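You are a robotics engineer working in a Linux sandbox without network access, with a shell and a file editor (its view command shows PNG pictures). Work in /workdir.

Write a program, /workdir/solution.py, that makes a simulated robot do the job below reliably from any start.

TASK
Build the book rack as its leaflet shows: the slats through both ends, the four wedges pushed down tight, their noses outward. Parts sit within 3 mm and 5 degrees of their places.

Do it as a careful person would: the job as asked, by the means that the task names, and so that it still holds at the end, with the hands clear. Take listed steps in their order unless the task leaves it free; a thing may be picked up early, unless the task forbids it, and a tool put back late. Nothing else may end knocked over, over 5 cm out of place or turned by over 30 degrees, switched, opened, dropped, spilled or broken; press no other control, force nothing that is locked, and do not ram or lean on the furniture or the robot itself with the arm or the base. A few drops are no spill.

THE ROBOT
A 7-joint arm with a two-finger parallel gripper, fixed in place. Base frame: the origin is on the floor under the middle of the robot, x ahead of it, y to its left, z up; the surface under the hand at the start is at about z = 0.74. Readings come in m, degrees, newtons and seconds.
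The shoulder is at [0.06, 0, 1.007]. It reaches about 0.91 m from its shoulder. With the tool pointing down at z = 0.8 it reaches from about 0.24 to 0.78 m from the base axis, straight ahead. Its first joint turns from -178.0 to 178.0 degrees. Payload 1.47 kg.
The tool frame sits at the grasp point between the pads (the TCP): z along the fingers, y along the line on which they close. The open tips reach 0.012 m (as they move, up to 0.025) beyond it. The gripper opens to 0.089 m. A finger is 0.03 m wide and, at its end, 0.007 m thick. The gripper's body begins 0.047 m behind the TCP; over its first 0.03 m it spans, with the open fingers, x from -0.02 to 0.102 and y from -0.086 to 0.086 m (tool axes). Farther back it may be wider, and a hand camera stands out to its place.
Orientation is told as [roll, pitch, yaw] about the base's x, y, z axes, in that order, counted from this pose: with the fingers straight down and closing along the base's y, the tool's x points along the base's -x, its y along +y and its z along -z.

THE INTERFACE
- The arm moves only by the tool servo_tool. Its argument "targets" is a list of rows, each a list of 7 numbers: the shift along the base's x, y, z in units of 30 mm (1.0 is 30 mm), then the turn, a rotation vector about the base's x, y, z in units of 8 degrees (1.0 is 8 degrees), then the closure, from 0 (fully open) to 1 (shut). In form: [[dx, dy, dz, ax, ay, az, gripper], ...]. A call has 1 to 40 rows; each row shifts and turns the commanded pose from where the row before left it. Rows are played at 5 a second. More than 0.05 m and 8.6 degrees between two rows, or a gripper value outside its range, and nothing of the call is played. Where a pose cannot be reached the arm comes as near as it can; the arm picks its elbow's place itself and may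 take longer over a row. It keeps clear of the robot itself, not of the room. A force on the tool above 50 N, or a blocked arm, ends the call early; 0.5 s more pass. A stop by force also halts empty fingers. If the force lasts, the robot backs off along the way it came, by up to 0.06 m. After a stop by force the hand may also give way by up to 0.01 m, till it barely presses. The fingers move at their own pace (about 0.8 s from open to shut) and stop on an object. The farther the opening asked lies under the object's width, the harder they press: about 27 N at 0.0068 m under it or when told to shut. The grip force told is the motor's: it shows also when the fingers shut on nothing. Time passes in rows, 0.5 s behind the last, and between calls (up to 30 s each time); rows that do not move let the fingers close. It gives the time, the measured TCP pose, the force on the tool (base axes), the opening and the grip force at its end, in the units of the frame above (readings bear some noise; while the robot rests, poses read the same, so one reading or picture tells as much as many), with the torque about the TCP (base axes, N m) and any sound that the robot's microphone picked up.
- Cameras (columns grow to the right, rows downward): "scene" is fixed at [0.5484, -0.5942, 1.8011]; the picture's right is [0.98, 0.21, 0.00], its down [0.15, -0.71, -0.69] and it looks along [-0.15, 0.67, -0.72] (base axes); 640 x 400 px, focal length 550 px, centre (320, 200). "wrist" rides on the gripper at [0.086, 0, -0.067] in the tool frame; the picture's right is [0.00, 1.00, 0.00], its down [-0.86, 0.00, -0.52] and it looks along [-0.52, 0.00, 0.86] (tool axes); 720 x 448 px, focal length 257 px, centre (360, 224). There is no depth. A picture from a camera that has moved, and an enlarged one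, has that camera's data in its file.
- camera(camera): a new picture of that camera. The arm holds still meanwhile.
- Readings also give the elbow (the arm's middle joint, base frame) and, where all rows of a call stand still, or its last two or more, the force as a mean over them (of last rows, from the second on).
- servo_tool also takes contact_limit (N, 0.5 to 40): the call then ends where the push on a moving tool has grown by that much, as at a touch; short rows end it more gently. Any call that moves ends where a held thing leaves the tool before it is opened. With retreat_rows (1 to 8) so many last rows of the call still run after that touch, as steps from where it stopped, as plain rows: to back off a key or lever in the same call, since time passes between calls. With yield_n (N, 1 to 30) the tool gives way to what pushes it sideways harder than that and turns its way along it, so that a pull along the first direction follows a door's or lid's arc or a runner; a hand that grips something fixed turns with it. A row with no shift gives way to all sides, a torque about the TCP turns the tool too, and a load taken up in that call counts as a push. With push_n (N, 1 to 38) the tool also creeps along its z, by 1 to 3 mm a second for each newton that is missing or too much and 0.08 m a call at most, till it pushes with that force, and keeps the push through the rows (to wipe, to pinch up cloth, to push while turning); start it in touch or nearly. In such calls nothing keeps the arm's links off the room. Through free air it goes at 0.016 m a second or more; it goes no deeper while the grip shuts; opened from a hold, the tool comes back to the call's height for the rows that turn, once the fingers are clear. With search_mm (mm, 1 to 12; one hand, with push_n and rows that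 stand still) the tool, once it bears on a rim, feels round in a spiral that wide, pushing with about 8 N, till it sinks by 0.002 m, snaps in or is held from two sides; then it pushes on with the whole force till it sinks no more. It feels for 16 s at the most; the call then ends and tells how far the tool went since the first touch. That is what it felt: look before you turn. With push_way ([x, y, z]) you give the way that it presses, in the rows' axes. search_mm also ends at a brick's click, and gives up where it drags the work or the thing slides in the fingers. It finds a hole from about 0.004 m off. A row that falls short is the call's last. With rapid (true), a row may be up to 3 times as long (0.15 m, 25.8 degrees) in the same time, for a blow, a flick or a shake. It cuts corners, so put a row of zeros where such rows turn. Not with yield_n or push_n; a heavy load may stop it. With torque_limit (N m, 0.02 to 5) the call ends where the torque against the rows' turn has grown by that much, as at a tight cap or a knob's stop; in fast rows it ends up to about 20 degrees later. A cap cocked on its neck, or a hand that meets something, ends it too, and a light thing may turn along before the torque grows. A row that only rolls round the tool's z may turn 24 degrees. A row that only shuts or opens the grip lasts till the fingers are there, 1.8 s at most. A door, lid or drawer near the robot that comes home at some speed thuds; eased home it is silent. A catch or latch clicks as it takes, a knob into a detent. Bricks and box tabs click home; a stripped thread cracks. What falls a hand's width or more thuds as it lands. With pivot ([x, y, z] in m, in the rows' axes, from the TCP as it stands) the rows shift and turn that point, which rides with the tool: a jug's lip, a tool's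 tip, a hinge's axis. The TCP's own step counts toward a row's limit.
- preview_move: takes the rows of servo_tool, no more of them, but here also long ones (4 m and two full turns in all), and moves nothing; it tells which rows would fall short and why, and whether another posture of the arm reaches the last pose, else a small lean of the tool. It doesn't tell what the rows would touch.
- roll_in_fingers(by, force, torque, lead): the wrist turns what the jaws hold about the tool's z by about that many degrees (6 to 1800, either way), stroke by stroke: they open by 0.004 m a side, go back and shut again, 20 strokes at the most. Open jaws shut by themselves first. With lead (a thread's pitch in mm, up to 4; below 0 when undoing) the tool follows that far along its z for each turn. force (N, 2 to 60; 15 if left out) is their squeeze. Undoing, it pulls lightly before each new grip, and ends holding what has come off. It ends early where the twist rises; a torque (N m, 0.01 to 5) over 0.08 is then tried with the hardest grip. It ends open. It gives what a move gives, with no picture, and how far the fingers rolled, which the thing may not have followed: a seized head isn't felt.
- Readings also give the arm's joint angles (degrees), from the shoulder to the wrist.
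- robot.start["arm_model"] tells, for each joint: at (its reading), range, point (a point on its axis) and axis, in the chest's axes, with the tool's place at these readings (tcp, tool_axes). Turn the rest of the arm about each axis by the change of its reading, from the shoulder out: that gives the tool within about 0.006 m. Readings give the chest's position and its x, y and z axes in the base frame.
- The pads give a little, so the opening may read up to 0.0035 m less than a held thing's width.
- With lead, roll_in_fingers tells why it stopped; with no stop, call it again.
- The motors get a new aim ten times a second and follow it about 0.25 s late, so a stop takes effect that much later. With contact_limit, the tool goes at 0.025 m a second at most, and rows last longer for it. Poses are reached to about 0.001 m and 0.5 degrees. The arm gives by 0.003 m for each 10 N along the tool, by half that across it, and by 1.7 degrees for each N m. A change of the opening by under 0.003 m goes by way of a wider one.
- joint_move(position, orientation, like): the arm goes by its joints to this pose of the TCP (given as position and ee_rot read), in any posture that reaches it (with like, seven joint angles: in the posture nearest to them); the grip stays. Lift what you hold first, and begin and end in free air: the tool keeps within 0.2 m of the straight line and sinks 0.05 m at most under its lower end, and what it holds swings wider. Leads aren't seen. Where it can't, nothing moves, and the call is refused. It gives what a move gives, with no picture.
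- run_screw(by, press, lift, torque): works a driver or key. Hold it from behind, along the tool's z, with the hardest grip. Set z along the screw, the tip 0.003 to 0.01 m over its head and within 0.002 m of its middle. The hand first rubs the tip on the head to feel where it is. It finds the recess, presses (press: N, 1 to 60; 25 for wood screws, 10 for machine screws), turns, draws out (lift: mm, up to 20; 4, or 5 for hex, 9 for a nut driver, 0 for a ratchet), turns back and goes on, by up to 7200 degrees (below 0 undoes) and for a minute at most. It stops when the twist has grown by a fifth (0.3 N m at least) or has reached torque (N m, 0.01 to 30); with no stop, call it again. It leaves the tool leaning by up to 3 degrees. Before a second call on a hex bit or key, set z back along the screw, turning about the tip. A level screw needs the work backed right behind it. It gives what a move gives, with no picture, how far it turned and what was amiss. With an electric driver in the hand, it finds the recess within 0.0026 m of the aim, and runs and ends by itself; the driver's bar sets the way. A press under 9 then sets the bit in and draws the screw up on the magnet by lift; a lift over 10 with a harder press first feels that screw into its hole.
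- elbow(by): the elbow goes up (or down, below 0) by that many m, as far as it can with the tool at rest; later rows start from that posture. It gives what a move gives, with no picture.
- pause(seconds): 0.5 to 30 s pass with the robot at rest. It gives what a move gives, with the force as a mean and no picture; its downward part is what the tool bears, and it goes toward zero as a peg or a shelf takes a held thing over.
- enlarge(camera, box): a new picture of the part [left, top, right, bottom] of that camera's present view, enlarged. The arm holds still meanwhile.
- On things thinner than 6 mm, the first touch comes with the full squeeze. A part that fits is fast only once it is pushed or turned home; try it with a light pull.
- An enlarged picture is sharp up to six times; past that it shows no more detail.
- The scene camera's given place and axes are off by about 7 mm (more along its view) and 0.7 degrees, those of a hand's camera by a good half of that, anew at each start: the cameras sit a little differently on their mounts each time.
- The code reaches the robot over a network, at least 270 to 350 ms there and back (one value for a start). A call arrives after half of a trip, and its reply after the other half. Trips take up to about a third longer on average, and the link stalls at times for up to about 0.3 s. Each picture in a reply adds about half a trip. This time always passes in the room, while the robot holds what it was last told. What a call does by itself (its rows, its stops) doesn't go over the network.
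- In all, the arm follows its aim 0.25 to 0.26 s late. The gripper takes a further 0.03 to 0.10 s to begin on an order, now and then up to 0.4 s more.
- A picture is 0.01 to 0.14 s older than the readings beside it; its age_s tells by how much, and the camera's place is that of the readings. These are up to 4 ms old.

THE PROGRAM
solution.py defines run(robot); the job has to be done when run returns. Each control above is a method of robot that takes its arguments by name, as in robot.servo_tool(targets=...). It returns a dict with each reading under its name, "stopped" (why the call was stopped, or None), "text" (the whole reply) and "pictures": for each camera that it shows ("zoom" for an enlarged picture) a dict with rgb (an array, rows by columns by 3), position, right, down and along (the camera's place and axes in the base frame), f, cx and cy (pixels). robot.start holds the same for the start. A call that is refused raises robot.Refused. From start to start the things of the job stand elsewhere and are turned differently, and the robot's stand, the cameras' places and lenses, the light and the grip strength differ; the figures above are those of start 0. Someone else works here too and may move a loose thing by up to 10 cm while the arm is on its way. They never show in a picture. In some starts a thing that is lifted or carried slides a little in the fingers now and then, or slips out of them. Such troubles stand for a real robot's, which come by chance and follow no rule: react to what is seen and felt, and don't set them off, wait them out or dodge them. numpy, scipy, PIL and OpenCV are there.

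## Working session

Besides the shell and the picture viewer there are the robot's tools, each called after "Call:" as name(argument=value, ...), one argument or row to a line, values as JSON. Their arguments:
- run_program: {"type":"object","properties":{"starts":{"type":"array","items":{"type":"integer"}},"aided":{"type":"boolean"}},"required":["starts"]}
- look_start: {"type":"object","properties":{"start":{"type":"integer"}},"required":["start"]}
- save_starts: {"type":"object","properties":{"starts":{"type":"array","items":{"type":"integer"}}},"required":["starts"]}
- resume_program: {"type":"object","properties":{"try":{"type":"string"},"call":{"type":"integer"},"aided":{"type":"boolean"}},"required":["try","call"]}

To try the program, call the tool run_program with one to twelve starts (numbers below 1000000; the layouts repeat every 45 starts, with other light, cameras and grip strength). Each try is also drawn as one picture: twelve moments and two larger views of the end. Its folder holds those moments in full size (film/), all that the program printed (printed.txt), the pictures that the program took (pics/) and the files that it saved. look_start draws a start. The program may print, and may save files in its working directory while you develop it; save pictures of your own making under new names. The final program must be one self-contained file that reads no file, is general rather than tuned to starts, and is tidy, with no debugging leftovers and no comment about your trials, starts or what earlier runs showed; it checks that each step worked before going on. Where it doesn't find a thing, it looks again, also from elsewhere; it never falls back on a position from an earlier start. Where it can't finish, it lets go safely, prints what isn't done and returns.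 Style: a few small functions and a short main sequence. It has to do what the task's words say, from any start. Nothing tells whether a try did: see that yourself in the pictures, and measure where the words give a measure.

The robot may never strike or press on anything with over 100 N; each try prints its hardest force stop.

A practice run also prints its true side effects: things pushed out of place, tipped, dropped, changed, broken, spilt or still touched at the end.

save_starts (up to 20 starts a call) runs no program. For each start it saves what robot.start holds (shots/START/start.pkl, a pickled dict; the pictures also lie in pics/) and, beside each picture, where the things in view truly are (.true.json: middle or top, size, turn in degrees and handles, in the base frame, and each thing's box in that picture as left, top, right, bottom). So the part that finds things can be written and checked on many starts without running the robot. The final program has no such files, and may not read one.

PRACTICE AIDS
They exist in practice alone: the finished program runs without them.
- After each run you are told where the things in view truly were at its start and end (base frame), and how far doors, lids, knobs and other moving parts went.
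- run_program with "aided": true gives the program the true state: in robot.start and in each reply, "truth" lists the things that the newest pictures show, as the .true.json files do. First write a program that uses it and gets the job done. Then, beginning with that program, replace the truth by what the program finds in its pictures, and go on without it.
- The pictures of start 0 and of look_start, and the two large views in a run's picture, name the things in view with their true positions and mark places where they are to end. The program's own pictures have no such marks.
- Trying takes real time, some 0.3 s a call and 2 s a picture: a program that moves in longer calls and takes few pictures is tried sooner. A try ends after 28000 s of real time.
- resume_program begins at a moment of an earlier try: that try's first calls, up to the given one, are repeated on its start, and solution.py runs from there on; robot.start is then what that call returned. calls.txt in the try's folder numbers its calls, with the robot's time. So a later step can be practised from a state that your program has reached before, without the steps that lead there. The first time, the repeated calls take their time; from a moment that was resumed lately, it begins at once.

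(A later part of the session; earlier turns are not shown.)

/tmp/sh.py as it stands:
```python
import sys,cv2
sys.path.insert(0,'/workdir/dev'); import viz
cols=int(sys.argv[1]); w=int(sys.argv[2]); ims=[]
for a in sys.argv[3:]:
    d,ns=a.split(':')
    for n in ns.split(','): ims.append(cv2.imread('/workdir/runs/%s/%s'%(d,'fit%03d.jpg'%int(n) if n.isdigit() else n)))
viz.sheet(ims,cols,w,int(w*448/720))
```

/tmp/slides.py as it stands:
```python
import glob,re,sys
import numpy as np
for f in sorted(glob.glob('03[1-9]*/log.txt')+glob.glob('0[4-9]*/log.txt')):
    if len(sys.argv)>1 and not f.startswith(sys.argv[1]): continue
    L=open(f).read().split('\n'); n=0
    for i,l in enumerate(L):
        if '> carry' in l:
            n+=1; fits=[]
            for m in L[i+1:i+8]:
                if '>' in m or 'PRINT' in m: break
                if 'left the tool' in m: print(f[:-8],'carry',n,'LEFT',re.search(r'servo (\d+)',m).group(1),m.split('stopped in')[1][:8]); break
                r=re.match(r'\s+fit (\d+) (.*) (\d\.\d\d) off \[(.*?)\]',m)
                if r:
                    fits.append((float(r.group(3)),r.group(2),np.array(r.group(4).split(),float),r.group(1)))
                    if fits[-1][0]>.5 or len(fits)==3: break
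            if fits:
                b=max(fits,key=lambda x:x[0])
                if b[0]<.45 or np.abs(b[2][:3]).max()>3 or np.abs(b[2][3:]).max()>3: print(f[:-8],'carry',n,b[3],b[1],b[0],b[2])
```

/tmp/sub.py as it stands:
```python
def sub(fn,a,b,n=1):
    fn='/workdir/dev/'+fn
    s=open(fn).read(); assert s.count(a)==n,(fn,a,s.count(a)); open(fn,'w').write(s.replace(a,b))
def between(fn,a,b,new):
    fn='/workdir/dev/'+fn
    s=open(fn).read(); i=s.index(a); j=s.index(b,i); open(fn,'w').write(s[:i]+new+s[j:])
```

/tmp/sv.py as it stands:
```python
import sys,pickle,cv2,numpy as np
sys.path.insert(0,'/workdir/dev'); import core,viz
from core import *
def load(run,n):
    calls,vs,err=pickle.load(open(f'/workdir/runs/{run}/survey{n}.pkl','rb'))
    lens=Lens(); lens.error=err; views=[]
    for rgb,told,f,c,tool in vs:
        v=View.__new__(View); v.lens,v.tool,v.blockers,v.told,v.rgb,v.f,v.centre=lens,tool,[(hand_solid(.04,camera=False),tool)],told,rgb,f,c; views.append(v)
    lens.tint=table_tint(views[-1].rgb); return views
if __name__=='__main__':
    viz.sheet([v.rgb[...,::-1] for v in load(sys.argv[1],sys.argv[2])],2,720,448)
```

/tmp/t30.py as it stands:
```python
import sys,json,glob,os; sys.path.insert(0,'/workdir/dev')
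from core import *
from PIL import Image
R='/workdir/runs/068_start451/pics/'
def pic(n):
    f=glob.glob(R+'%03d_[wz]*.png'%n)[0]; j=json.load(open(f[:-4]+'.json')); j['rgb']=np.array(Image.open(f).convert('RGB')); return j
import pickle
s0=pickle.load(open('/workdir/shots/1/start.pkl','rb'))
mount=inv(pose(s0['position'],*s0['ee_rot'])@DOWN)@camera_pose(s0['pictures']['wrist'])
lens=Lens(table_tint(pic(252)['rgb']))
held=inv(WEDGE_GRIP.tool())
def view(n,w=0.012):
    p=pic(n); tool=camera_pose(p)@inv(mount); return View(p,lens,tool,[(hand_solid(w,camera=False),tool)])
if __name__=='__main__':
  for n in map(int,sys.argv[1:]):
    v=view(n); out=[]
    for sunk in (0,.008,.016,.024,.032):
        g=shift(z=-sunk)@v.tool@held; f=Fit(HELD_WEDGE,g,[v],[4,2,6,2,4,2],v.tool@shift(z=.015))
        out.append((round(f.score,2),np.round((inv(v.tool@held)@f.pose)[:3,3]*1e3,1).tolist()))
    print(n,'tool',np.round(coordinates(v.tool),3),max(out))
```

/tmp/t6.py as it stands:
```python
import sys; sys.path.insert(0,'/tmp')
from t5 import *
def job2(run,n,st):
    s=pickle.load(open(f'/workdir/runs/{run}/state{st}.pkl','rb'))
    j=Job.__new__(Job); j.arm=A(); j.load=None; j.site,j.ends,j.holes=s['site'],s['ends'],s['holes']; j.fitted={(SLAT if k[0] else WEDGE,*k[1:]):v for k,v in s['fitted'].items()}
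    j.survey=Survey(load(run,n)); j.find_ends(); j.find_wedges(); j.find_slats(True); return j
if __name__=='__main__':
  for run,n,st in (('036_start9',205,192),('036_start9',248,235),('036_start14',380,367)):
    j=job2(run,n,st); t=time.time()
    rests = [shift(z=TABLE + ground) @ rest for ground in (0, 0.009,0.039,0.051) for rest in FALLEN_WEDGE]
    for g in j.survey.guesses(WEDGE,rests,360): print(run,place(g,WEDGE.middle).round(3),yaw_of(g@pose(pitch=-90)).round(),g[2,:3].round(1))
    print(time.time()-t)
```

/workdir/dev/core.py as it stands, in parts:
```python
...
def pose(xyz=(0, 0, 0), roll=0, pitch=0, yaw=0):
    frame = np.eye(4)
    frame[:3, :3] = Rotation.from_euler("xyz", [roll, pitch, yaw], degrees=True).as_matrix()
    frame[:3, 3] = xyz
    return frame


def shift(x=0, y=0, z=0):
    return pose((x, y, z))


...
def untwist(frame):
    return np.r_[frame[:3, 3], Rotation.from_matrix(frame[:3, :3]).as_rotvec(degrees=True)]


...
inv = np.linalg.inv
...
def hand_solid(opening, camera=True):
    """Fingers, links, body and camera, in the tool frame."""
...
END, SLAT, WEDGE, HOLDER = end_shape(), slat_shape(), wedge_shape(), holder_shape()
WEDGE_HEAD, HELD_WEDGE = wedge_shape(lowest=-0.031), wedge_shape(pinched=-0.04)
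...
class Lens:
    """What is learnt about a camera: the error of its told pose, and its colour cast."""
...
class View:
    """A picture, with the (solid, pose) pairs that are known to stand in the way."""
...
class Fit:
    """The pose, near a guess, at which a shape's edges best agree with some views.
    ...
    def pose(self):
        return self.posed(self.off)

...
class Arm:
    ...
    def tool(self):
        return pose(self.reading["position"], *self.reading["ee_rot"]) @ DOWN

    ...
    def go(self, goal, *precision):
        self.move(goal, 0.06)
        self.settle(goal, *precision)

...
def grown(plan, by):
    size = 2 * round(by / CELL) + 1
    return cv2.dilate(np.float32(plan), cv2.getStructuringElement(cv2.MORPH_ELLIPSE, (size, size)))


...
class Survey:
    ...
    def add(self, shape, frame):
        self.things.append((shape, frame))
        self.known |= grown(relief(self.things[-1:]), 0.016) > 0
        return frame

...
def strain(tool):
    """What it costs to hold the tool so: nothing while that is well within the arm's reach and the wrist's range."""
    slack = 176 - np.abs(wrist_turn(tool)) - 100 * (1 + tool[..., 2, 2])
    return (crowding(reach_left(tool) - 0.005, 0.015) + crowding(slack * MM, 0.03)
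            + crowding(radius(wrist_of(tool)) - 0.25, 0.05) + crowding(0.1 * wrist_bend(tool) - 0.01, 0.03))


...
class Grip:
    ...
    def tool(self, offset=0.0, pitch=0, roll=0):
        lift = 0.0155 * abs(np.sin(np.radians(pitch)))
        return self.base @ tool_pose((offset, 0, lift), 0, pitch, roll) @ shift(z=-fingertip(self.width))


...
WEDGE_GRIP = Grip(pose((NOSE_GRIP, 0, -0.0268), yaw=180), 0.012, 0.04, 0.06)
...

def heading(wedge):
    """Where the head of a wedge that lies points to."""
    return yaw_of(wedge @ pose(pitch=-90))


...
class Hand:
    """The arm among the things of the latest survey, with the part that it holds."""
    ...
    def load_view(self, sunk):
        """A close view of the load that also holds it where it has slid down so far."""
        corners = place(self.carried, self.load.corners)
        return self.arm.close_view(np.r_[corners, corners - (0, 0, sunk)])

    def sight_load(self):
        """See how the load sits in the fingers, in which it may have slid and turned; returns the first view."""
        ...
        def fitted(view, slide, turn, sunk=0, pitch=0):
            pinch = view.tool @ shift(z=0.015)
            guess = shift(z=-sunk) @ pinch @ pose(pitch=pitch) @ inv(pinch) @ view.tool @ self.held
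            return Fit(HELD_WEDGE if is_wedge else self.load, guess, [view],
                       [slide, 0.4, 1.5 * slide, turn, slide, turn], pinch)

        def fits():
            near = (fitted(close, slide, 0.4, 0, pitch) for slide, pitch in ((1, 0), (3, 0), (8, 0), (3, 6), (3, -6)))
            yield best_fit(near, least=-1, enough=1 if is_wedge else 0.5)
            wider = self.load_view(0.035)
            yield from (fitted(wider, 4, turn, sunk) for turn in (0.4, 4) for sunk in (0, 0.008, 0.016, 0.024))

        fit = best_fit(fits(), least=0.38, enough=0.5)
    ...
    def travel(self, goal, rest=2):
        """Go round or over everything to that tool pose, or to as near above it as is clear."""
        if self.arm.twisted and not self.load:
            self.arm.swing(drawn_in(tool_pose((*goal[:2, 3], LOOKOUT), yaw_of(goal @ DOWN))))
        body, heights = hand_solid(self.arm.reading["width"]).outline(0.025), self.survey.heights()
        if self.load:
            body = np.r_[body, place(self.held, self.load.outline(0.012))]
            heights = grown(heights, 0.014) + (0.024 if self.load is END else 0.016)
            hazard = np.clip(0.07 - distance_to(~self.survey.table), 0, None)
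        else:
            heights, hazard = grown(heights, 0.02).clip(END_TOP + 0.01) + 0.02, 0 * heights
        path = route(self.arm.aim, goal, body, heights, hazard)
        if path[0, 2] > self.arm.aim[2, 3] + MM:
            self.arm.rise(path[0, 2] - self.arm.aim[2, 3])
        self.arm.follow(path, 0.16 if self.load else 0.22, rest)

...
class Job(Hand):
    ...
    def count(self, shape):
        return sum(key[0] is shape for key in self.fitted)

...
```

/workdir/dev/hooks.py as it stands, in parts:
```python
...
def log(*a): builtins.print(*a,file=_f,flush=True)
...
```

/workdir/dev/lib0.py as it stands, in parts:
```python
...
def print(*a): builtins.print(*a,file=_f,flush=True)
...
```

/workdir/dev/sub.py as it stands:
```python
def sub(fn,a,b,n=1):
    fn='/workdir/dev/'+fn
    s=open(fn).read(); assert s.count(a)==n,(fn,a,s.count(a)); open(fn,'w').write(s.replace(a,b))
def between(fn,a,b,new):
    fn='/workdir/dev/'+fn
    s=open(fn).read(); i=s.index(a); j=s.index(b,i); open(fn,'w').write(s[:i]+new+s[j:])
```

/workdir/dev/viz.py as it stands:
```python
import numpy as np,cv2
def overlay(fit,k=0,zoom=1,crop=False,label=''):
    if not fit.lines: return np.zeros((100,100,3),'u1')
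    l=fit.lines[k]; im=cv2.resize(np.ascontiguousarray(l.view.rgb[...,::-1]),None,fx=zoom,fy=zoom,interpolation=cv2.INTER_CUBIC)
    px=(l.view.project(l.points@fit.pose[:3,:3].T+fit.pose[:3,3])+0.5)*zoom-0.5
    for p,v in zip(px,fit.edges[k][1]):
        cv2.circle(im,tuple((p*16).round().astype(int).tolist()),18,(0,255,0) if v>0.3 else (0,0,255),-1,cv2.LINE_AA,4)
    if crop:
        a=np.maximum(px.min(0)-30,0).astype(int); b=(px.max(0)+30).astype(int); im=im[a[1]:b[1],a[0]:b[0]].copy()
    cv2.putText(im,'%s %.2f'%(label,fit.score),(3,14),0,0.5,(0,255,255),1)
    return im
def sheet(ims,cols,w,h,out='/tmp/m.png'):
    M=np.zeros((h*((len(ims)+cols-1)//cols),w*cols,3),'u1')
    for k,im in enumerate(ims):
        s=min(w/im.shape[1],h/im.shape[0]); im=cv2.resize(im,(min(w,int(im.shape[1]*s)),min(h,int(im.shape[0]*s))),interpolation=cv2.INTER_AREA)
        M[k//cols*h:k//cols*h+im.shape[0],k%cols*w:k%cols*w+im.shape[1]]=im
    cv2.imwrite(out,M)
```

```bash
cd /workdir; cat > /tmp/t31.py <<'EOF'
import sys; sys.path.insert(0,'/tmp')
from t30 import *
import viz
ims=[]
for n in (268,270,273,396,397,399,437,438):
    v=view(n); out=[]
    for sunk,pitch,side in itertools.product((0,.008,.016,.024),(0,-8,8),(0,)):
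        pinch=v.tool@shift(z=.015); g=shift(z=-sunk)@pinch@pose(pitch=pitch)@inv(pinch)@v.tool@held
        f=Fit(HELD_WEDGE,g,[v],[4,2,6,2,4,2],pinch); out.append((f.score,f))
    s,f=max(out,key=lambda o:o[0])
    print(n,np.round(v.tool[:3,3],3),'%.2f'%s,np.round(untwist(inv(v.tool@held)@f.pose)*[1e3,1e3,1e3,1,1,1],1))
    ims.append(cv2.resize(viz.overlay(f,0,label=str(n)),(400,249)))
cv2.imwrite('/tmp/m.png',np.vstack([np.hstack(ims[:4]),np.hstack(ims[4:])]))
EOF
rm -f /tmp/m.png; python3 /tmp/t31.py
```

```text
268 [0.527 0.379 0.894] 0.48 [ -3.5   1.1 -27.4  -0.6  -8.4  -0.4]
270 [0.527 0.379 0.894] 0.46 [-3.8 -0.4  5.9 -0.9  5.4 -0.4]
273 [0.511 0.138 0.878] 0.50 [  7.    0.1 -24.1  -1.3 -16.   -0.1]
396 [0.525 0.382 0.894] 0.78 [ 3.4  0.9 -2.1  0.5 -1.2 -0.3]
397 [0.525 0.382 0.894] 0.87 [ 2.8  0.9 -2.1  0.5 -1.7  0.1]
399 [0.506 0.407 0.86 ] 0.80 [ 3.4  0.9 -2.   0.5 -1.3 -0.5]
437 [0.453 0.366 0.918] 0.32 [  5.6  -0.7 -18.6  -0.5  -5.9  -0.1]
438 [0.453 0.366 0.918] 0.28 [  5.8  -0.7 -17.4  -0.5  -6.4   0. ]
```

View /tmp/m.png

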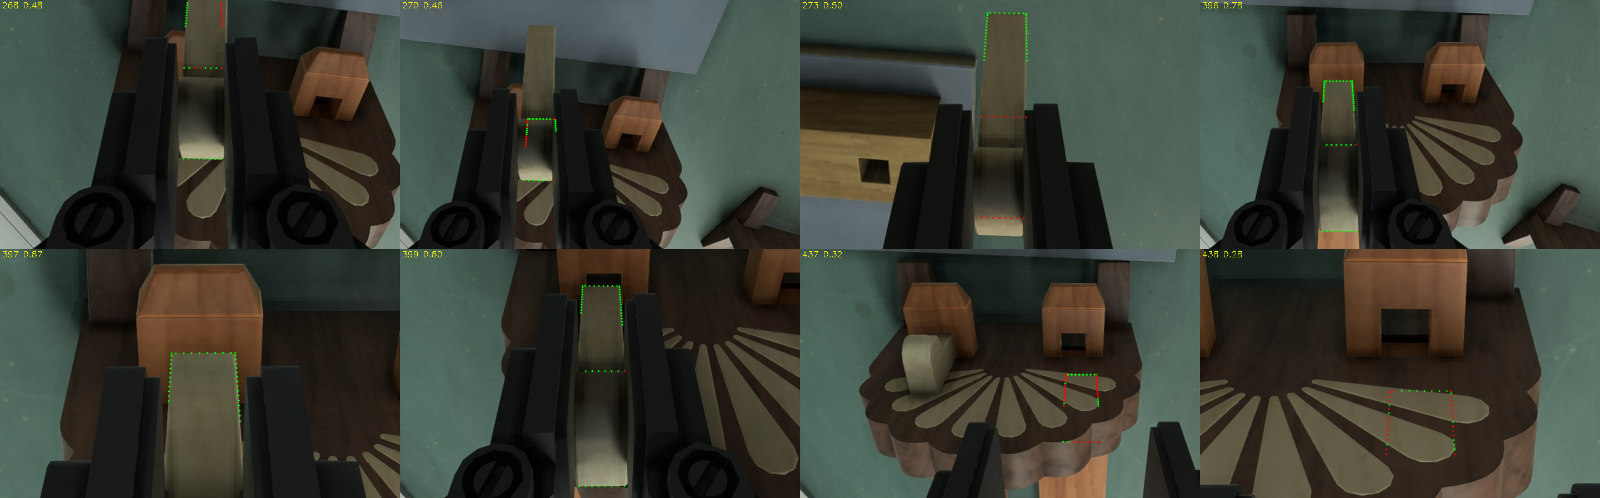

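```bash
cd /workdir; cd runs; python3 /tmp/slides.py > /tmp/slides.txt; grep -c LEFT /tmp/slides.txt; python3 - <<'EOF'
import re,numpy as np,glob
for name in ('a wedge','an end','a slat'):
    z=[]
    for l in open('/tmp/slides.txt'):
        if name in l and int(l[:3])>=39:
            s=float(re.search(r' (0\.\d+) \[',l)[1]); o=np.array(re.search(r'\[(.*)\]',l)[1].split(),float); z.append((round(o[2]),s))
    print(name,len(z),sorted(a for a,s in z if a<-3 and s>=.45),'poor fits',sum(s<.45 for a,s in z))
print('carries',sum(open(f).read().count('> carry') for f in glob.glob('039*/log.txt')+glob.glob('0[4-9]*/log.txt')))
EOF
echo; grep -h "a wedge" /tmp/slides.txt | awk '$0 ~ / 0\.[0-3][0-9]* \[| 0\.4[0-4]? \[/' | cut -c1-110 | tail -20
```

```text
60
a wedge 58 [-11, -9, -8, -7, -7, -6, -5, -4, -4, -4, -4, -4, -4] poor fits 28
an end 30 [-36, -30, -26, -24, -24, -23, -23, -22, -22, -20, -16, -16, -15, -15, -6, -6, -5, -5, -5, -5, -4, -4, -4] poor fits 6
a slat 29 [-8, -8, -7, -7, -6, -6, -6, -6, -5, -5, -5, -5, -5, -5, -4, -4, -4, -4, -4, -4, -4, -4, -4, -4, -4] poor fits 0
carries 1213

045_start92 carry 10 76 a wedge 0.15 [ 0.1  0.8  1.3 -0.1  0.  -0. ]
045_start92 carry 11 92 a wedge 0.16 [ 0.1  0.3  0.5 -0.   0.  -0. ]
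045_start92 carry 12 105 a wedge 0.13 [ 0.   0.5  0.5  0.1 -0.   0. ]
045_start92 carry 13 121 a wedge 0.19 [ 0.1  1.1  0.1 -0.6  0.  -0. ]
045_start92 carry 14 131 a wedge 0.18 [ 0.   0.6  0.2 -0.4  0.   0. ]
045_start92 carry 15 148 a wedge 0.23 [-0.  -0.7 -1.  -1.2  0.1 -0. ]
045_start96 carry 16 94 a wedge 0.08 [ 0.   0.4 -0.2  0.1 -0.  -0. ]
045_start96 carry 17 107 a wedge 0.07 [ 0.  -1.3 -2.1  0.2  0.   0. ]
045_start96 carry 18 121 a wedge 0.07 [ 0.   0.4 -0.1  0.1 -0.  -0. ]
045_start96 carry 19 132 a wedge 0.06 [ 0.   0.3 -0.1  0.1  0.  -0. ]
045_start96 carry 20 148 a wedge 0.07 [ 0.  -0.1  0.1 -0.   0.   0. ]
045_start96 carry 21 159 a wedge 0.06 [ 0.  -0.2  0.1 -0.   0.   0. ]
045_start96 carry 22 177 a wedge 0.12 [0.1 7.9 8.8 0.4 0.  0. ]
045_start96 carry 23 188 a wedge 0.07 [-0.   2.   0.9  0.1 -0.  -0. ]
046_start95 carry 4 17 a wedge 0.39 [ 0.5  0.1  0.9 -0.   0.2 -0. ]
056_start185 carry 4 43 a wedge 0.44 [-0.6  0.1  0.7  0.1 -0.1 -0. ]
057_start225 carry 10 113 a wedge 0.16 [ 0.4 -0.4 -0.5 -0.2 -0.1  0.1]
057_start225 carry 11 126 a wedge 0.13 [ 0.8 -0.4 -2.5 -0.2 -0.3  0.1]
063_start183 carry 9 100 a wedge 0.37 [-0.1 -0.5  0.7 -0.4 -0.1  0.1]
063_start183 carry 10 115 a wedge 0.35 [ 0.1  0.2  0.6  0.2 -0.3 -0.1]
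```

```bash
cd /workdir; sed -n 1,30p /tmp/t21.py; sed -n 1,20p /tmp/t8.py; cat /tmp/t5.py | head -20; ls /tmp/lay*.pkl | wc -l
```

```text
import sys; sys.path.insert(0,'/tmp')
from t8 import *
import json
from PIL import Image
def pic(run,name):
    d=json.load(open(f'/workdir/runs/{run}/pics/{name}.json')); d['rgb']=np.array(Image.open(f'/workdir/runs/{run}/pics/{name}.png').convert('RGB')); return d
def views_of(run,ns,err):
    s0=pickle.load(open(f'/workdir/shots/{int(run.split("start")[1])%45}/start.pkl','rb'))
    tool0=pose(s0['position'],*s0['ee_rot'])@DOWN; mount=inv(tool0)@camera_pose(s0['pictures']['wrist'])
    lens=Lens(); lens.error=err; out=[]
    for n in ns:
        p=pic(run,'%03d_wrist'%n); tool=camera_pose(p)@inv(mount); out.append(View(p,lens,tool,[(hand_solid(.04,camera=False),tool)]))
    lens.tint=table_tint(out[-1].rgb); return out
if __name__=='__main__':
    err=pickle.load(open('/workdir/runs/060_start27/state23.pkl','rb'))['error']
    vs=views_of('059_start27',[552,554,556,558,560],err)
    viz.sheet([v.rgb[...,::-1] for v in vs+load('060_start27',63)[3:4]],2,720,448)
import sys; sys.path.insert(0,'/tmp')
from t6 import *
import glob,re
def study(run,n):
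    ns=lambda p:sorted(int(re.findall(r'(\d+)\.pkl',f)[0]) for f in glob.glob(f'/workdir/runs/{run}/{p}*.pkl'))
    sv=max(k for k in ns('survey') if k<n); st=max(k for k in ns('state') if k<sv)
    j=job2(run,sv,st)
    vs,err,tint,centre,things=pickle.load(open(f'/workdir/runs/{run}/study{n}.pkl','rb'))
    lens=Lens(tint); lens.error=err; views=[]
    for rgb,told,f,c,tool in vs:
        v=View.__new__(View); v.lens,v.tool,v.blockers,v.told,v.rgb,v.f,v.centre=lens,tool,[(hand_solid(.04,camera=False),tool)],told,rgb,f,c; views.append(v)
    return j,views,centre
def wedge_of(j,views,centre):
    th=j.survey.things
    return best_fit([Fit(WEDGE,g,views,[3,3,3,5,5,10],g@pose(WEDGE.middle),th) for g in ways_to_lie(cream_body(views,centre,th))],least=.3,enough=1)
CASES=[('040_start90',522),('040_start91',392),('040_start92',258),('040_start93',282),('040_start96',568),('040_start98',229),('040_start100',260),('040_start101',198)]
if __name__=='__main__':
  ims=[]
  for run,n in CASES:
    j,views,c=study(run,n); f=wedge_of(j,views,c); w=j.survey.add(WEDGE,f.pose)
import sys; sys.path.insert(0,'/tmp')
from sv import *
import time
class A:
    def __init__(s): s.lens=Lens(); s.aim=s.tool=tool_pose((.4,.3,1.09),-135); s.reading={'width':.04}
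    def __getattr__(s,k): return lambda *a,**kw: print('  arm',k,[np.round(x[:3,3],3) if getattr(x,'shape',0)==(4,4) else x for x in a if getattr(x,'ndim',0)!=2 or x.shape==(4,4)],kw)
def job(run,n):
    j=Job.__new__(Job); j.arm=A(); j.load=None; j.site=None; j.ends=[]; j.fitted={}; j.holes={y: pose((-0.0073, y, 0.035), pitch=-0.7) for y in HOLDER_HOLES}
    j.survey=Survey(load(run,n)); j.find_ends(); j.find_wedges(); return j
if __name__=='__main__':
    print(len(HELD_WEDGE.points),len(WEDGE.points))
    j=job('033_start7',36); j.find_slats(FLAT_SLAT)
    for s in j.slats: print(s[:3,3],j.choose_grip(s,SLAT_GRIP,[]))
    t=time.time(); j.drag(j.slats[0]); print(j.slats[0][:3,3],j.choose_grip(j.slats[0],SLAT_GRIP,[]),time.time()-t)
32
```

```bash
cd /workdir/runs; python3 - <<'EOF'
import glob,re,os,numpy as np
S=[]
for f in sorted(glob.glob('05[5-7]*/log.txt')+glob.glob('06[3-6]*/log.txt')):
    d=os.path.dirname(f); held={int(x[-7:-4]) for x in glob.glob(d+'/held*.pkl')}; grp=[]
    for l in open(f).read().split('\n')+['']:
        m=re.match(r'\s+fit (\d+) a wedge (\d\.\d\d) off \[.*?\] pose \[(.*)\]',l)
        if m and int(m[1]) in held: grp.append((float(m[2]),int(m[1])))
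        elif grp: S.append((*max(grp),d,len(grp))); grp=[]
S.sort(); s=np.array([x[0] for x in S]); print(len(s),np.percentile(s,[1,2,5,25,50,95]).round(2))
for x in S[:16]: print(x)
EOF
```

```text
495 [0.51 0.58 0.66 0.75 0.79 0.87]
(0.31, 137, '057_start225', 13)
(0.32, 125, '057_start225', 13)
(0.39, 109, '063_start183', 13)
(0.44, 45, '056_start185', 11)
(0.45, 127, '063_start183', 13)
(0.51, 80, '057_start232', 5)
(0.52, 112, '065_start115', 5)
(0.54, 103, '056_start185', 3)
(0.57, 165, '063_start183', 5)
(0.58, 65, '063_start114', 5)
(0.58, 116, '063_start74', 5)
(0.61, 47, '065_start112', 5)
(0.61, 95, '065_start118', 5)
(0.61, 107, '063_start185', 5)
(0.61, 117, '063_start190', 5)
(0.62, 108, '065_start119', 5)
```

```bash
cd /workdir/runs; grep -n -A8 "fit 45 a wedge" 056_start185/log.txt | cut -c1-150; echo; grep -n -A4 "fit 11[0-2] a wedge" 063_start183/log.txt | cut -c1-150 | tail -8; grep PRINT 063_start183/log.txt; rm -f /tmp/m.png; python3 /tmp/sh.py 4 400 056_start185:45,103 063_start183:109,127,165 057_start232:80 065_start115:112 057_start225:125
```

```text
126:   fit 45 a wedge 0.44 off [ 5.9 -0.2 4.5 -0.2 2. 0. ] pose [328. 505.7 926.5 -0. 2.2 148.5]
127-   fit 46 a wedge 0.42 off [-0.6 -0. 0.5 0. -1.1 0. ] pose [333.5 502.1 922.5 0.1 -0.9 148.4]
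128-   fit 47 a wedge 0.42 off [-0.7 -0. 8.4 0. -1.2 0. ] pose [333.6 502.1 922.4 0.1 -0.9 148.4]
129-   fit 48 a wedge 0.33 off [-1.9 0.1 10.8 0.1 1.9 -0. ] pose [334.5 501.4 916.8 0.2 2.2 148.4]
130-   fit 49 a wedge 0.26 off [ 2.1 0.1 -4.8 0.1 4. -0. ] pose [331.1 503.5 893.2 0.2 4.2 148.4]
131-   fit 50 a wedge 0.43 off [-0.7 -0.1 0.4 0.2 -0.8 0.1] pose [333.6 502.2 922.4 0.4 -0.6 148.6]
132-   fit 51 a wedge 0.42 off [-1.1 -0.2 8.1 0.3 -0.4 0.3] pose [334. 502. 922.2 0.4 -0.2 148.7]
133-   fit 52 a wedge 0.34 off [-1.7 -0. 10.9 0.3 2.1 0.1] pose [334.4 501.6 916.9 0.4 2.4 148.5]
134-   fit 53 a wedge 0.26 off [ 2.1 0. -4.7 0.2 4. -0. ] pose [331.2 503.5 893.3 0.3 4.2 148.4]

297:   fit 110 a wedge 0.34 off [ 4.4 -0.4 -8.2 -1.9 0.5 1.5] pose [431.9 498.8 878.1 -2.1 0.3 90.2]
298:   fit 111 a wedge 0.31 off [ 0.5 -0.4 -3.2 -1.7 -0.4 0.8] pose [431.7 494.8 875. -1.8 -0.6 89.5]
299:   fit 112 a wedge 0.34 off [ 3.8 -0.8 -5.9 -7.1 -3.5 -0.7] pose [432.2 498.1 864.4 -7.2 -3.8 88.2]
300-   fit 113 an end 0.67 off [ 0.1 -0. 0.1 -0. 0.1 0.1] pose [462. 453.9 740.8 0. 0.1 -91. ]
301-   fit 114 a slat 0.30 off [ 0.5 -0.2 0.1 0. 0. 0.1] pose [427.6 365.8 785.7 -0. -0.1 89.1]
302-PRINT the third wedge: a slat is not where it was
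303-> let_go a slat is not where it was c405
PRINT the first wedge: it slipped out of the fingers
PRINT the third wedge: a slat is not where it was
PRINT the third wedge: the wedge sticks in the holder
PRINT The rack is built.
```

View /tmp/m.png

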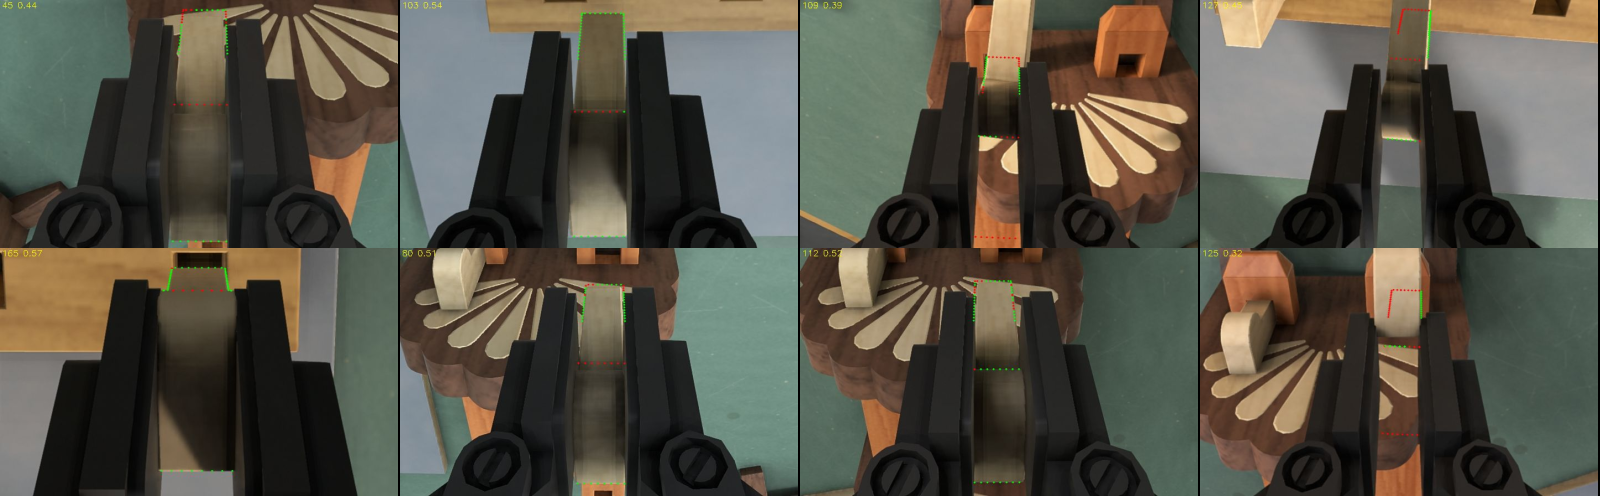

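```bash
cd /workdir
cat > /tmp/t32.py <<'EOF'
import sys; sys.path.insert(0,'/tmp')
from t30 import *
import viz
def hv(run,n):
    jpg,told,f,c,tool,err,tint,guess=pickle.load(open(f'/workdir/runs/{run}/held{n:03d}.pkl','rb'))
    L=Lens(tint); L.error=err; v=View.__new__(View)
    v.lens,v.tool,v.blockers,v.told,v.rgb,v.f,v.centre=L,tool,[(hand_solid(.012,camera=False),tool)],told,cv2.imdecode(jpg,1),f,c
    return v
if __name__=='__main__':
  ims=[]; lens.error=np.eye(4)
  for name,v in [('225a',hv('057_start225',125)),('225b',hv('057_start225',137)),('183a',hv('063_start183',109)),('183b',hv('063_start183',127)),('185',hv('056_start185',50)),('451a',view(270)),('451b',view(273))]:
    out=[]
    for sunk,pitch in itertools.product((0,.008,.016,.024),(10,0,-10,-20,-30,-40)):
        pinch=v.tool@shift(z=.015); g=pinch@pose(pitch=pitch)@inv(pinch)@shift(z=-sunk)@v.tool@held
        f=Fit(HELD_WEDGE,g,[v],[4,.4,6,.4,4,.4],pinch); out.append((f.score,sunk,pitch,f))
    out.sort(key=lambda o:-o[0]); print(name,*['%.2f(%d,%d)%s'%(s,a*1e3,p,np.round(untwist(inv(v.tool@held)@f.pose)[[0,2,4]]*[1e3,1e3,1]).astype(int).tolist()) for s,a,p,f in out[:4]])
    ims.append(cv2.resize(viz.overlay(out[0][3],0,label=name),(400,249)))
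  ims.append(ims[0]*0); cv2.imwrite('/tmp/m.png',np.vstack([np.hstack(ims[:4]),np.hstack(ims[4:])]))
EOF
rm -f /tmp/m.png; python3 /tmp/t32.py
```

```text
225a 0.35(24,-20)[-2, -8, 21] 0.29(16,-30)[6, -9, 30] 0.28(16,-40)[9, -6, 39] 0.27(8,-20)[9, -3, 26]
225b 0.33(8,-40)[16, -4, 40] 0.27(0,-20)[9, 3, 18] 0.26(16,-30)[7, -12, 29] 0.26(8,-30)[12, -6, 30]
183a 0.36(24,-20)[1, -20, 18] 0.36(16,-20)[4, -16, 18] 0.36(16,-10)[2, -18, 12] 0.34(24,-10)[-2, -23, 12]
183b 0.36(16,-20)[4, -12, 16] 0.35(8,-20)[9, -9, 18] 0.32(8,-10)[4, -12, 8] 0.32(0,-40)[21, 1, 41]
185 0.45(24,-40)[-1, 0, 41] 0.44(0,-10)[6, 4, 3] 0.44(8,0)[-1, 0, -1] 0.43(0,0)[-1, 0, -1]
451a 0.52(16,10)[7, -19, -19] 0.45(0,-40)[13, 20, 39] 0.42(0,10)[0, -1, -12] 0.39(24,-30)[3, -22, 28]
451b 0.63(8,-30)[12, -5, 30] 0.62(0,-30)[17, 0, 31] 0.45(16,10)[6, -25, -17] 0.44(8,0)[-3, 7, 6]
```

View /tmp/m.png

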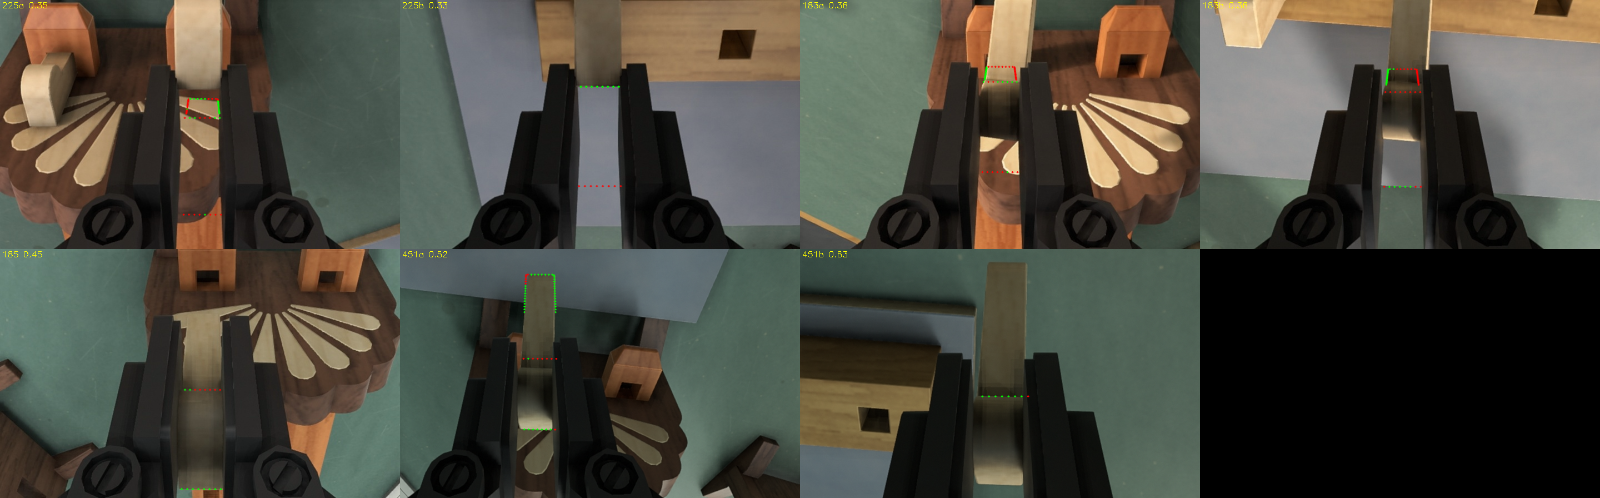

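```bash
cd /workdir; sed -i 's/(10,0,-10,-20,-30,-40)/(0,10,20,30,40,50,60)/' /tmp/t32.py; rm -f /tmp/m.png; python3 /tmp/t32.py
```

```text
225a 0.66(16,60)[16, -46, -60] 0.66(24,60)[19, -42, -60] 0.38(0,40)[-4, -17, -41] 0.34(8,60)[4, -33, -60]
225b 0.75(16,60)[16, -46, -60] 0.75(24,60)[19, -43, -60] 0.42(24,30)[12, -46, -33] 0.41(24,40)[14, -44, -42]
183a 0.45(8,60)[5, -36, -60] 0.45(24,60)[13, -29, -60] 0.44(0,60)[2, -40, -61] 0.42(16,60)[9, -33, -60]
183b 0.54(16,60)[9, -32, -60] 0.53(8,60)[5, -36, -60] 0.53(24,60)[13, -28, -60] 0.40(0,60)[1, -39, -61]
185 0.44(8,0)[-1, 0, -1] 0.43(0,0)[-1, 0, -1] 0.40(8,10)[-5, -2, -4] 0.40(0,10)[-5, -2, -4]
451a 0.57(8,30)[-1, -25, -27] 0.56(16,30)[-1, -25, -26] 0.55(8,20)[0, -24, -26] 0.54(24,30)[0, -25, -26]
451b 0.59(8,30)[-1, -25, -27] 0.58(8,20)[-1, -25, -26] 0.58(16,30)[-1, -25, -26] 0.57(16,20)[-1, -25, -26]
```

View /tmp/m.png

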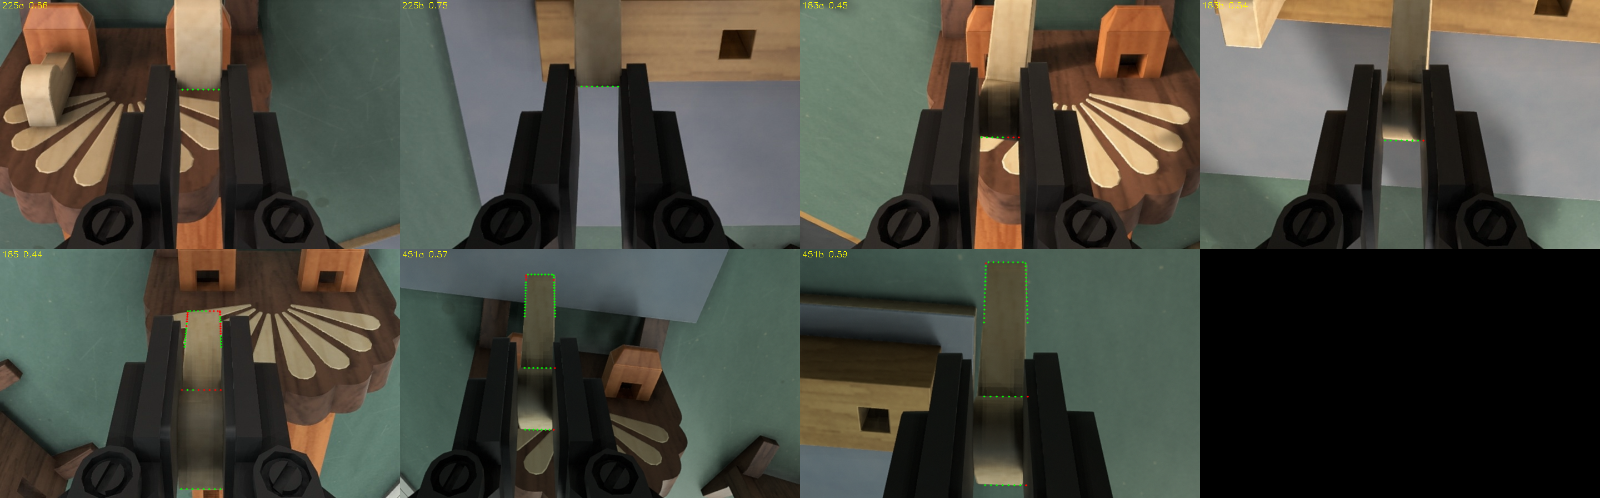

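```bash
cd /workdir/dev; python3 - <<'EOF'
from sub import *
sub('p6_hand.py','''            wider = self.load_view(0.035)
            yield from (fitted(wider, 4, turn, sunk) for turn in (0.4, 4) for sunk in (0, 0.008, 0.016, 0.024))
''','''            wider = self.load_view(0.06 if is_wedge else 0.035)
            yield from (fitted(wider, 4, turn, sunk) for turn in (0.4, 4) for sunk in (0, 0.008, 0.016, 0.024))
            yield from (fitted(wider, 4, 0.4, 0.014, swing) for swing in (12, 24) if is_wedge)
''')
sub('p6_hand.py','''            heights = grown(heights, 0.014) + (0.024 if self.load is END else 0.016)
''','''            heights = grown(heights, 0.014)
            heights += np.where(heights > 0, *HEADROOM[self.load])
''')
sub('p6_hand.py','''

def heading(wedge):''','''# How high a load is carried over things and over the table. A wedge can slide down by all of its gripped length.
HEADROOM = {END: (0.024, 0.024), SLAT: (0.016, 0.016), WEDGE: (0.032, 0.016)}


def heading(wedge):''')
EOF
python3 build.py; python3 /tmp/unused.py core.py | head -1; awk 'length>120' core.py; diff core.py /tmp/core_066.py
cat > stub_swing.py <<'EOF'
import sys; sys.path.insert(0,'/workdir/dev')
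import hooks
from core import *
def run(robot):
    poor=[(.012,25),(.016,12),(.020,0),(.010,33)]; done=set(); _rf=Hand.reach_for
    def reach_for(j,shape,frame,grip,local):
        n=j.count(WEDGE)
        if grip is WEDGE_GRIP and n not in done:
            sunk,swing=poor[n]; p=shift(z=.015); bad=inv(shift(z=sunk)@p@pose(pitch=swing)@inv(p)@inv(local))
            if strain(frame@bad)<100: done.add(n); local=bad; hooks.log('   POOR GRIP',sunk,swing)
        return _rf(j,shape,frame,grip,local)
    Hand.reach_for=reach_for; hooks.go(robot)
EOF
cp stub_swing.py ../solution.py
```

```text
unused: []
1031,1032d1030
< # How high a load is carried over things and over the table. A wedge can slide down by all of its gripped length.
< HEADROOM = {END: (0.024, 0.024), SLAT: (0.016, 0.016), WEDGE: (0.032, 0.016)}
1095c1093
<             wider = self.load_view(0.06 if is_wedge else 0.035)
---
>             wider = self.load_view(0.035)
1097d1094
<             yield from (fitted(wider, 4, 0.4, 0.014, swing) for swing in (12, 24) if is_wedge)
1112,1113c1109
<             heights = grown(heights, 0.014)
<             heights += np.where(heights > 0, *HEADROOM[self.load])
---
>             heights = grown(heights, 0.014) + (0.024 if self.load is END else 0.016)
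```

Call:
run_program(
  starts=[496,497,506,512],
)

```text
start 496: the program ran to its end; ended at 1262 s after 601 calls; force stops 0; side effects: none; picture: runs/069_start496/film.png
truly, at the start (base frame, m): rack end middle [0.177, 0.428, 0.802], turned -74.0 degrees; rack end middle [0.4, 0.445, 0.802], turned -39.0 degrees; slat middle [0.064, 0.661, 0.767], turned 48.0 degrees; slat middle [0.127, 0.604, 0.767], turned 48.0 degrees; wedge middle [0.508, 0.146, 0.782], turned -56.0 degrees; wedge middle [0.553, 0.177, 0.782], turned -56.0 degrees; wedge middle [0.599, 0.207, 0.782], turned -56.0 degrees; wedge middle [0.645, 0.238, 0.782], turned -56.0 degrees; slat board middle [0.096, 0.633, 0.75], turned -42.0 degrees
truly, at the end (base frame, m): rack end middle [0.352, 0.539, 0.802], turned -46.0 degrees; rack end middle [0.476, 0.411, 0.802], turned -46.0 degrees; slat middle [0.39, 0.452, 0.785], turned 134.0 degrees; slat middle [0.438, 0.498, 0.785], turned 134.0 degrees; wedge middle [0.514, 0.419, 0.793], turned -46.0 degrees; wedge middle [0.467, 0.373, 0.793], turned -46.0 degrees; wedge middle [0.314, 0.532, 0.793], turned 134.0 degrees; wedge middle [0.361, 0.577, 0.793], turned 134.0 degrees; book rack leaflet middle [0.513, 0.739, 0.873], turned -32.0 degrees; wedge board middle [0.553, 0.258, 0.759], turned -56.0 degrees; slat board middle [0.096, 0.633, 0.75], turned -42.0 degrees
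the first wedge: a move was refused: row 1 steps farther than a row can; nothing moved
the first wedge: it slipped out of the fingers
The rack is built.

start 497: the program ran to its end; ended at 2050 s after 951 calls; force stops 0; side effects: none; picture: runs/069_start497/film.png
truly, at the start (base frame, m): rack end middle [0.329, 0.512, 0.802], turned -45.0 degrees; rack end middle [0.434, 0.382, 0.802], turned 39.0 degrees; slat middle [0.055, 0.638, 0.767], turned 45.0 degrees; slat middle [0.15, 0.487, 0.746], turned 49.0 degrees; wedge middle [0.521, 0.027, 0.782], turned -40.0 degrees; wedge middle [0.557, 0.069, 0.782], turned -40.0 degrees; wedge middle [0.592, 0.111, 0.782], turned -40.0 degrees; wedge middle [0.628, 0.153, 0.782], turned -40.0 degrees
truly, at the end (base frame, m): rack end middle [0.467, 0.371, 0.802], turned 26.0 degrees; rack end middle [0.307, 0.293, 0.802], turned 26.0 degrees; slat middle [0.373, 0.362, 0.785], turned 26.0 degrees; slat middle [0.401, 0.303, 0.785], turned 26.0 degrees; wedge middle [0.302, 0.254, 0.793], turned -154.0 degrees; wedge middle [0.274, 0.313, 0.793], turned -154.0 degrees; wedge middle [0.472, 0.411, 0.793], turned 26.0 degrees; wedge middle [0.501, 0.351, 0.793], turned 26.0 degrees; wedge board middle [0.531, 0.146, 0.759], turned -41.0 degrees
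the first wedge: the wedge does not go into its hole
the second wedge: a move was refused: row 1 steps farther than a row can; nothing moved
the fourth wedge: the wedge does not sit as it should
the fourth wedge: a wedge is not to be seen
the fourth wedge: a wedge is not to be seen
The rack is built.

start 506: the program ran to its end; ended at 1847 s after 828 calls; force stops 0; side effects: none; picture: runs/069_start506/film.png
truly, at the start (base frame, m): rack end middle [0.357, 0.375, 0.802], turned -159.0 degrees; rack end middle [0.435, 0.126, 0.811], turned 24.0 degrees; slat middle [0.068, 0.64, 0.767], turned 51.0 degrees; slat middle [0.134, 0.587, 0.767], turned 51.0 degrees; wedge middle [0.524, 0.064, 0.782], turned -47.0 degrees; wedge middle [0.564, 0.102, 0.782], turned -47.0 degrees; wedge middle [0.605, 0.139, 0.782], turned -47.0 degrees; wedge middle [0.645, 0.177, 0.782], turned -47.0 degrees; wedge board middle [0.551, 0.182, 0.759], turned -47.0 degrees
truly, at the end (base frame, m): rack end middle [0.362, 0.262, 0.802], turned 166.0 degrees; rack end middle [0.435, 0.126, 0.811], turned 24.0 degrees; slat middle [0.267, 0.254, 0.783], turned -15.0 degrees; slat middle [0.283, 0.316, 0.783], turned 165.0 degrees; wedge middle [0.472, 0.163, 0.755], turned 174.0 degrees; wedge middle [0.564, 0.102, 0.782], turned -47.0 degrees; wedge middle [0.604, 0.139, 0.782], turned -47.0 degrees; wedge middle [0.644, 0.177, 0.782], turned -47.0 degrees; wedge board middle [0.551, 0.182, 0.759], turned -47.0 degrees
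the first wedge: a move was refused: row 1 steps farther than a row can; nothing moved
the first wedge: a wedge is not to be seen
the first wedge: a move was refused: row 1 steps farther than a row can; nothing moved
the first wedge: the hand cannot get at a wedge
the first wedge: the hand cannot get at a wedge
the first wedge: the hand cannot get at a wedge
the first wedge: the hand cannot get at a wedge
the first wedge: the hand cannot get at a wedge
the first wedge: the hand cannot get at a wedge
the first wedge: the hand cannot get at a wedge
Not done: the first wedge, the second wedge, the second end, the third wedge, the fourth wedge, tightening the wedges

start 512: the program ran to its end; ended at 2253 s after 875 calls; force stops 0; side effects: none; picture: runs/069_start512/film.png
truly, at the start (base frame, m): rack end middle [0.377, 0.424, 0.802], turned 123.0 degrees; rack end middle [0.404, 0.219, 0.811], turned -133.0 degrees; slat middle [0.066, 0.594, 0.767], turned 71.0 degrees; slat middle [0.146, 0.567, 0.767], turned 71.0 degrees; wedge middle [0.443, 0.095, 0.782], turned -51.0 degrees; wedge middle [0.486, 0.13, 0.782], turned -51.0 degrees; wedge middle [0.528, 0.164, 0.782], turned -51.0 degrees; wedge middle [0.571, 0.199, 0.782], turned -51.0 degrees; wedge board middle [0.478, 0.211, 0.759], turned -51.0 degrees
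truly, at the end (base frame, m): rack end middle [0.353, 0.453, 0.802], turned -166.0 degrees; rack end middle [0.404, 0.219, 0.811], turned -133.0 degrees; slat middle [0.433, 0.505, 0.783], turned 13.0 degrees; slat middle [0.455, 0.442, 0.783], turned 13.0 degrees; wedge middle [0.235, 0.395, 0.752], turned -164.0 degrees; wedge middle [0.485, 0.13, 0.782], turned -51.0 degrees; wedge middle [0.528, 0.164, 0.782], turned -51.0 degrees; wedge middle [0.571, 0.199, 0.782], turned -51.0 degrees; slat board middle [0.106, 0.58, 0.75], turned -19.0 degrees
the first wedge: a wedge is not to be seen
the first wedge: a wedge is not to be seen
the first wedge: a wedge is not to be seen
the first wedge: the wedge does not sit as it should
the first wedge: a wedge is not to be seen
the first wedge: a wedge is not to be seen
the first wedge: a wedge is not to be seen
the first wedge: a wedge is not to be seen
the first wedge: a wedge is not to be seen
the first wedge: a wedge is not to be seen
Not done: the first wedge, the second wedge, the second end, the third wedge, the fourth wedge, tightening the wedges
```

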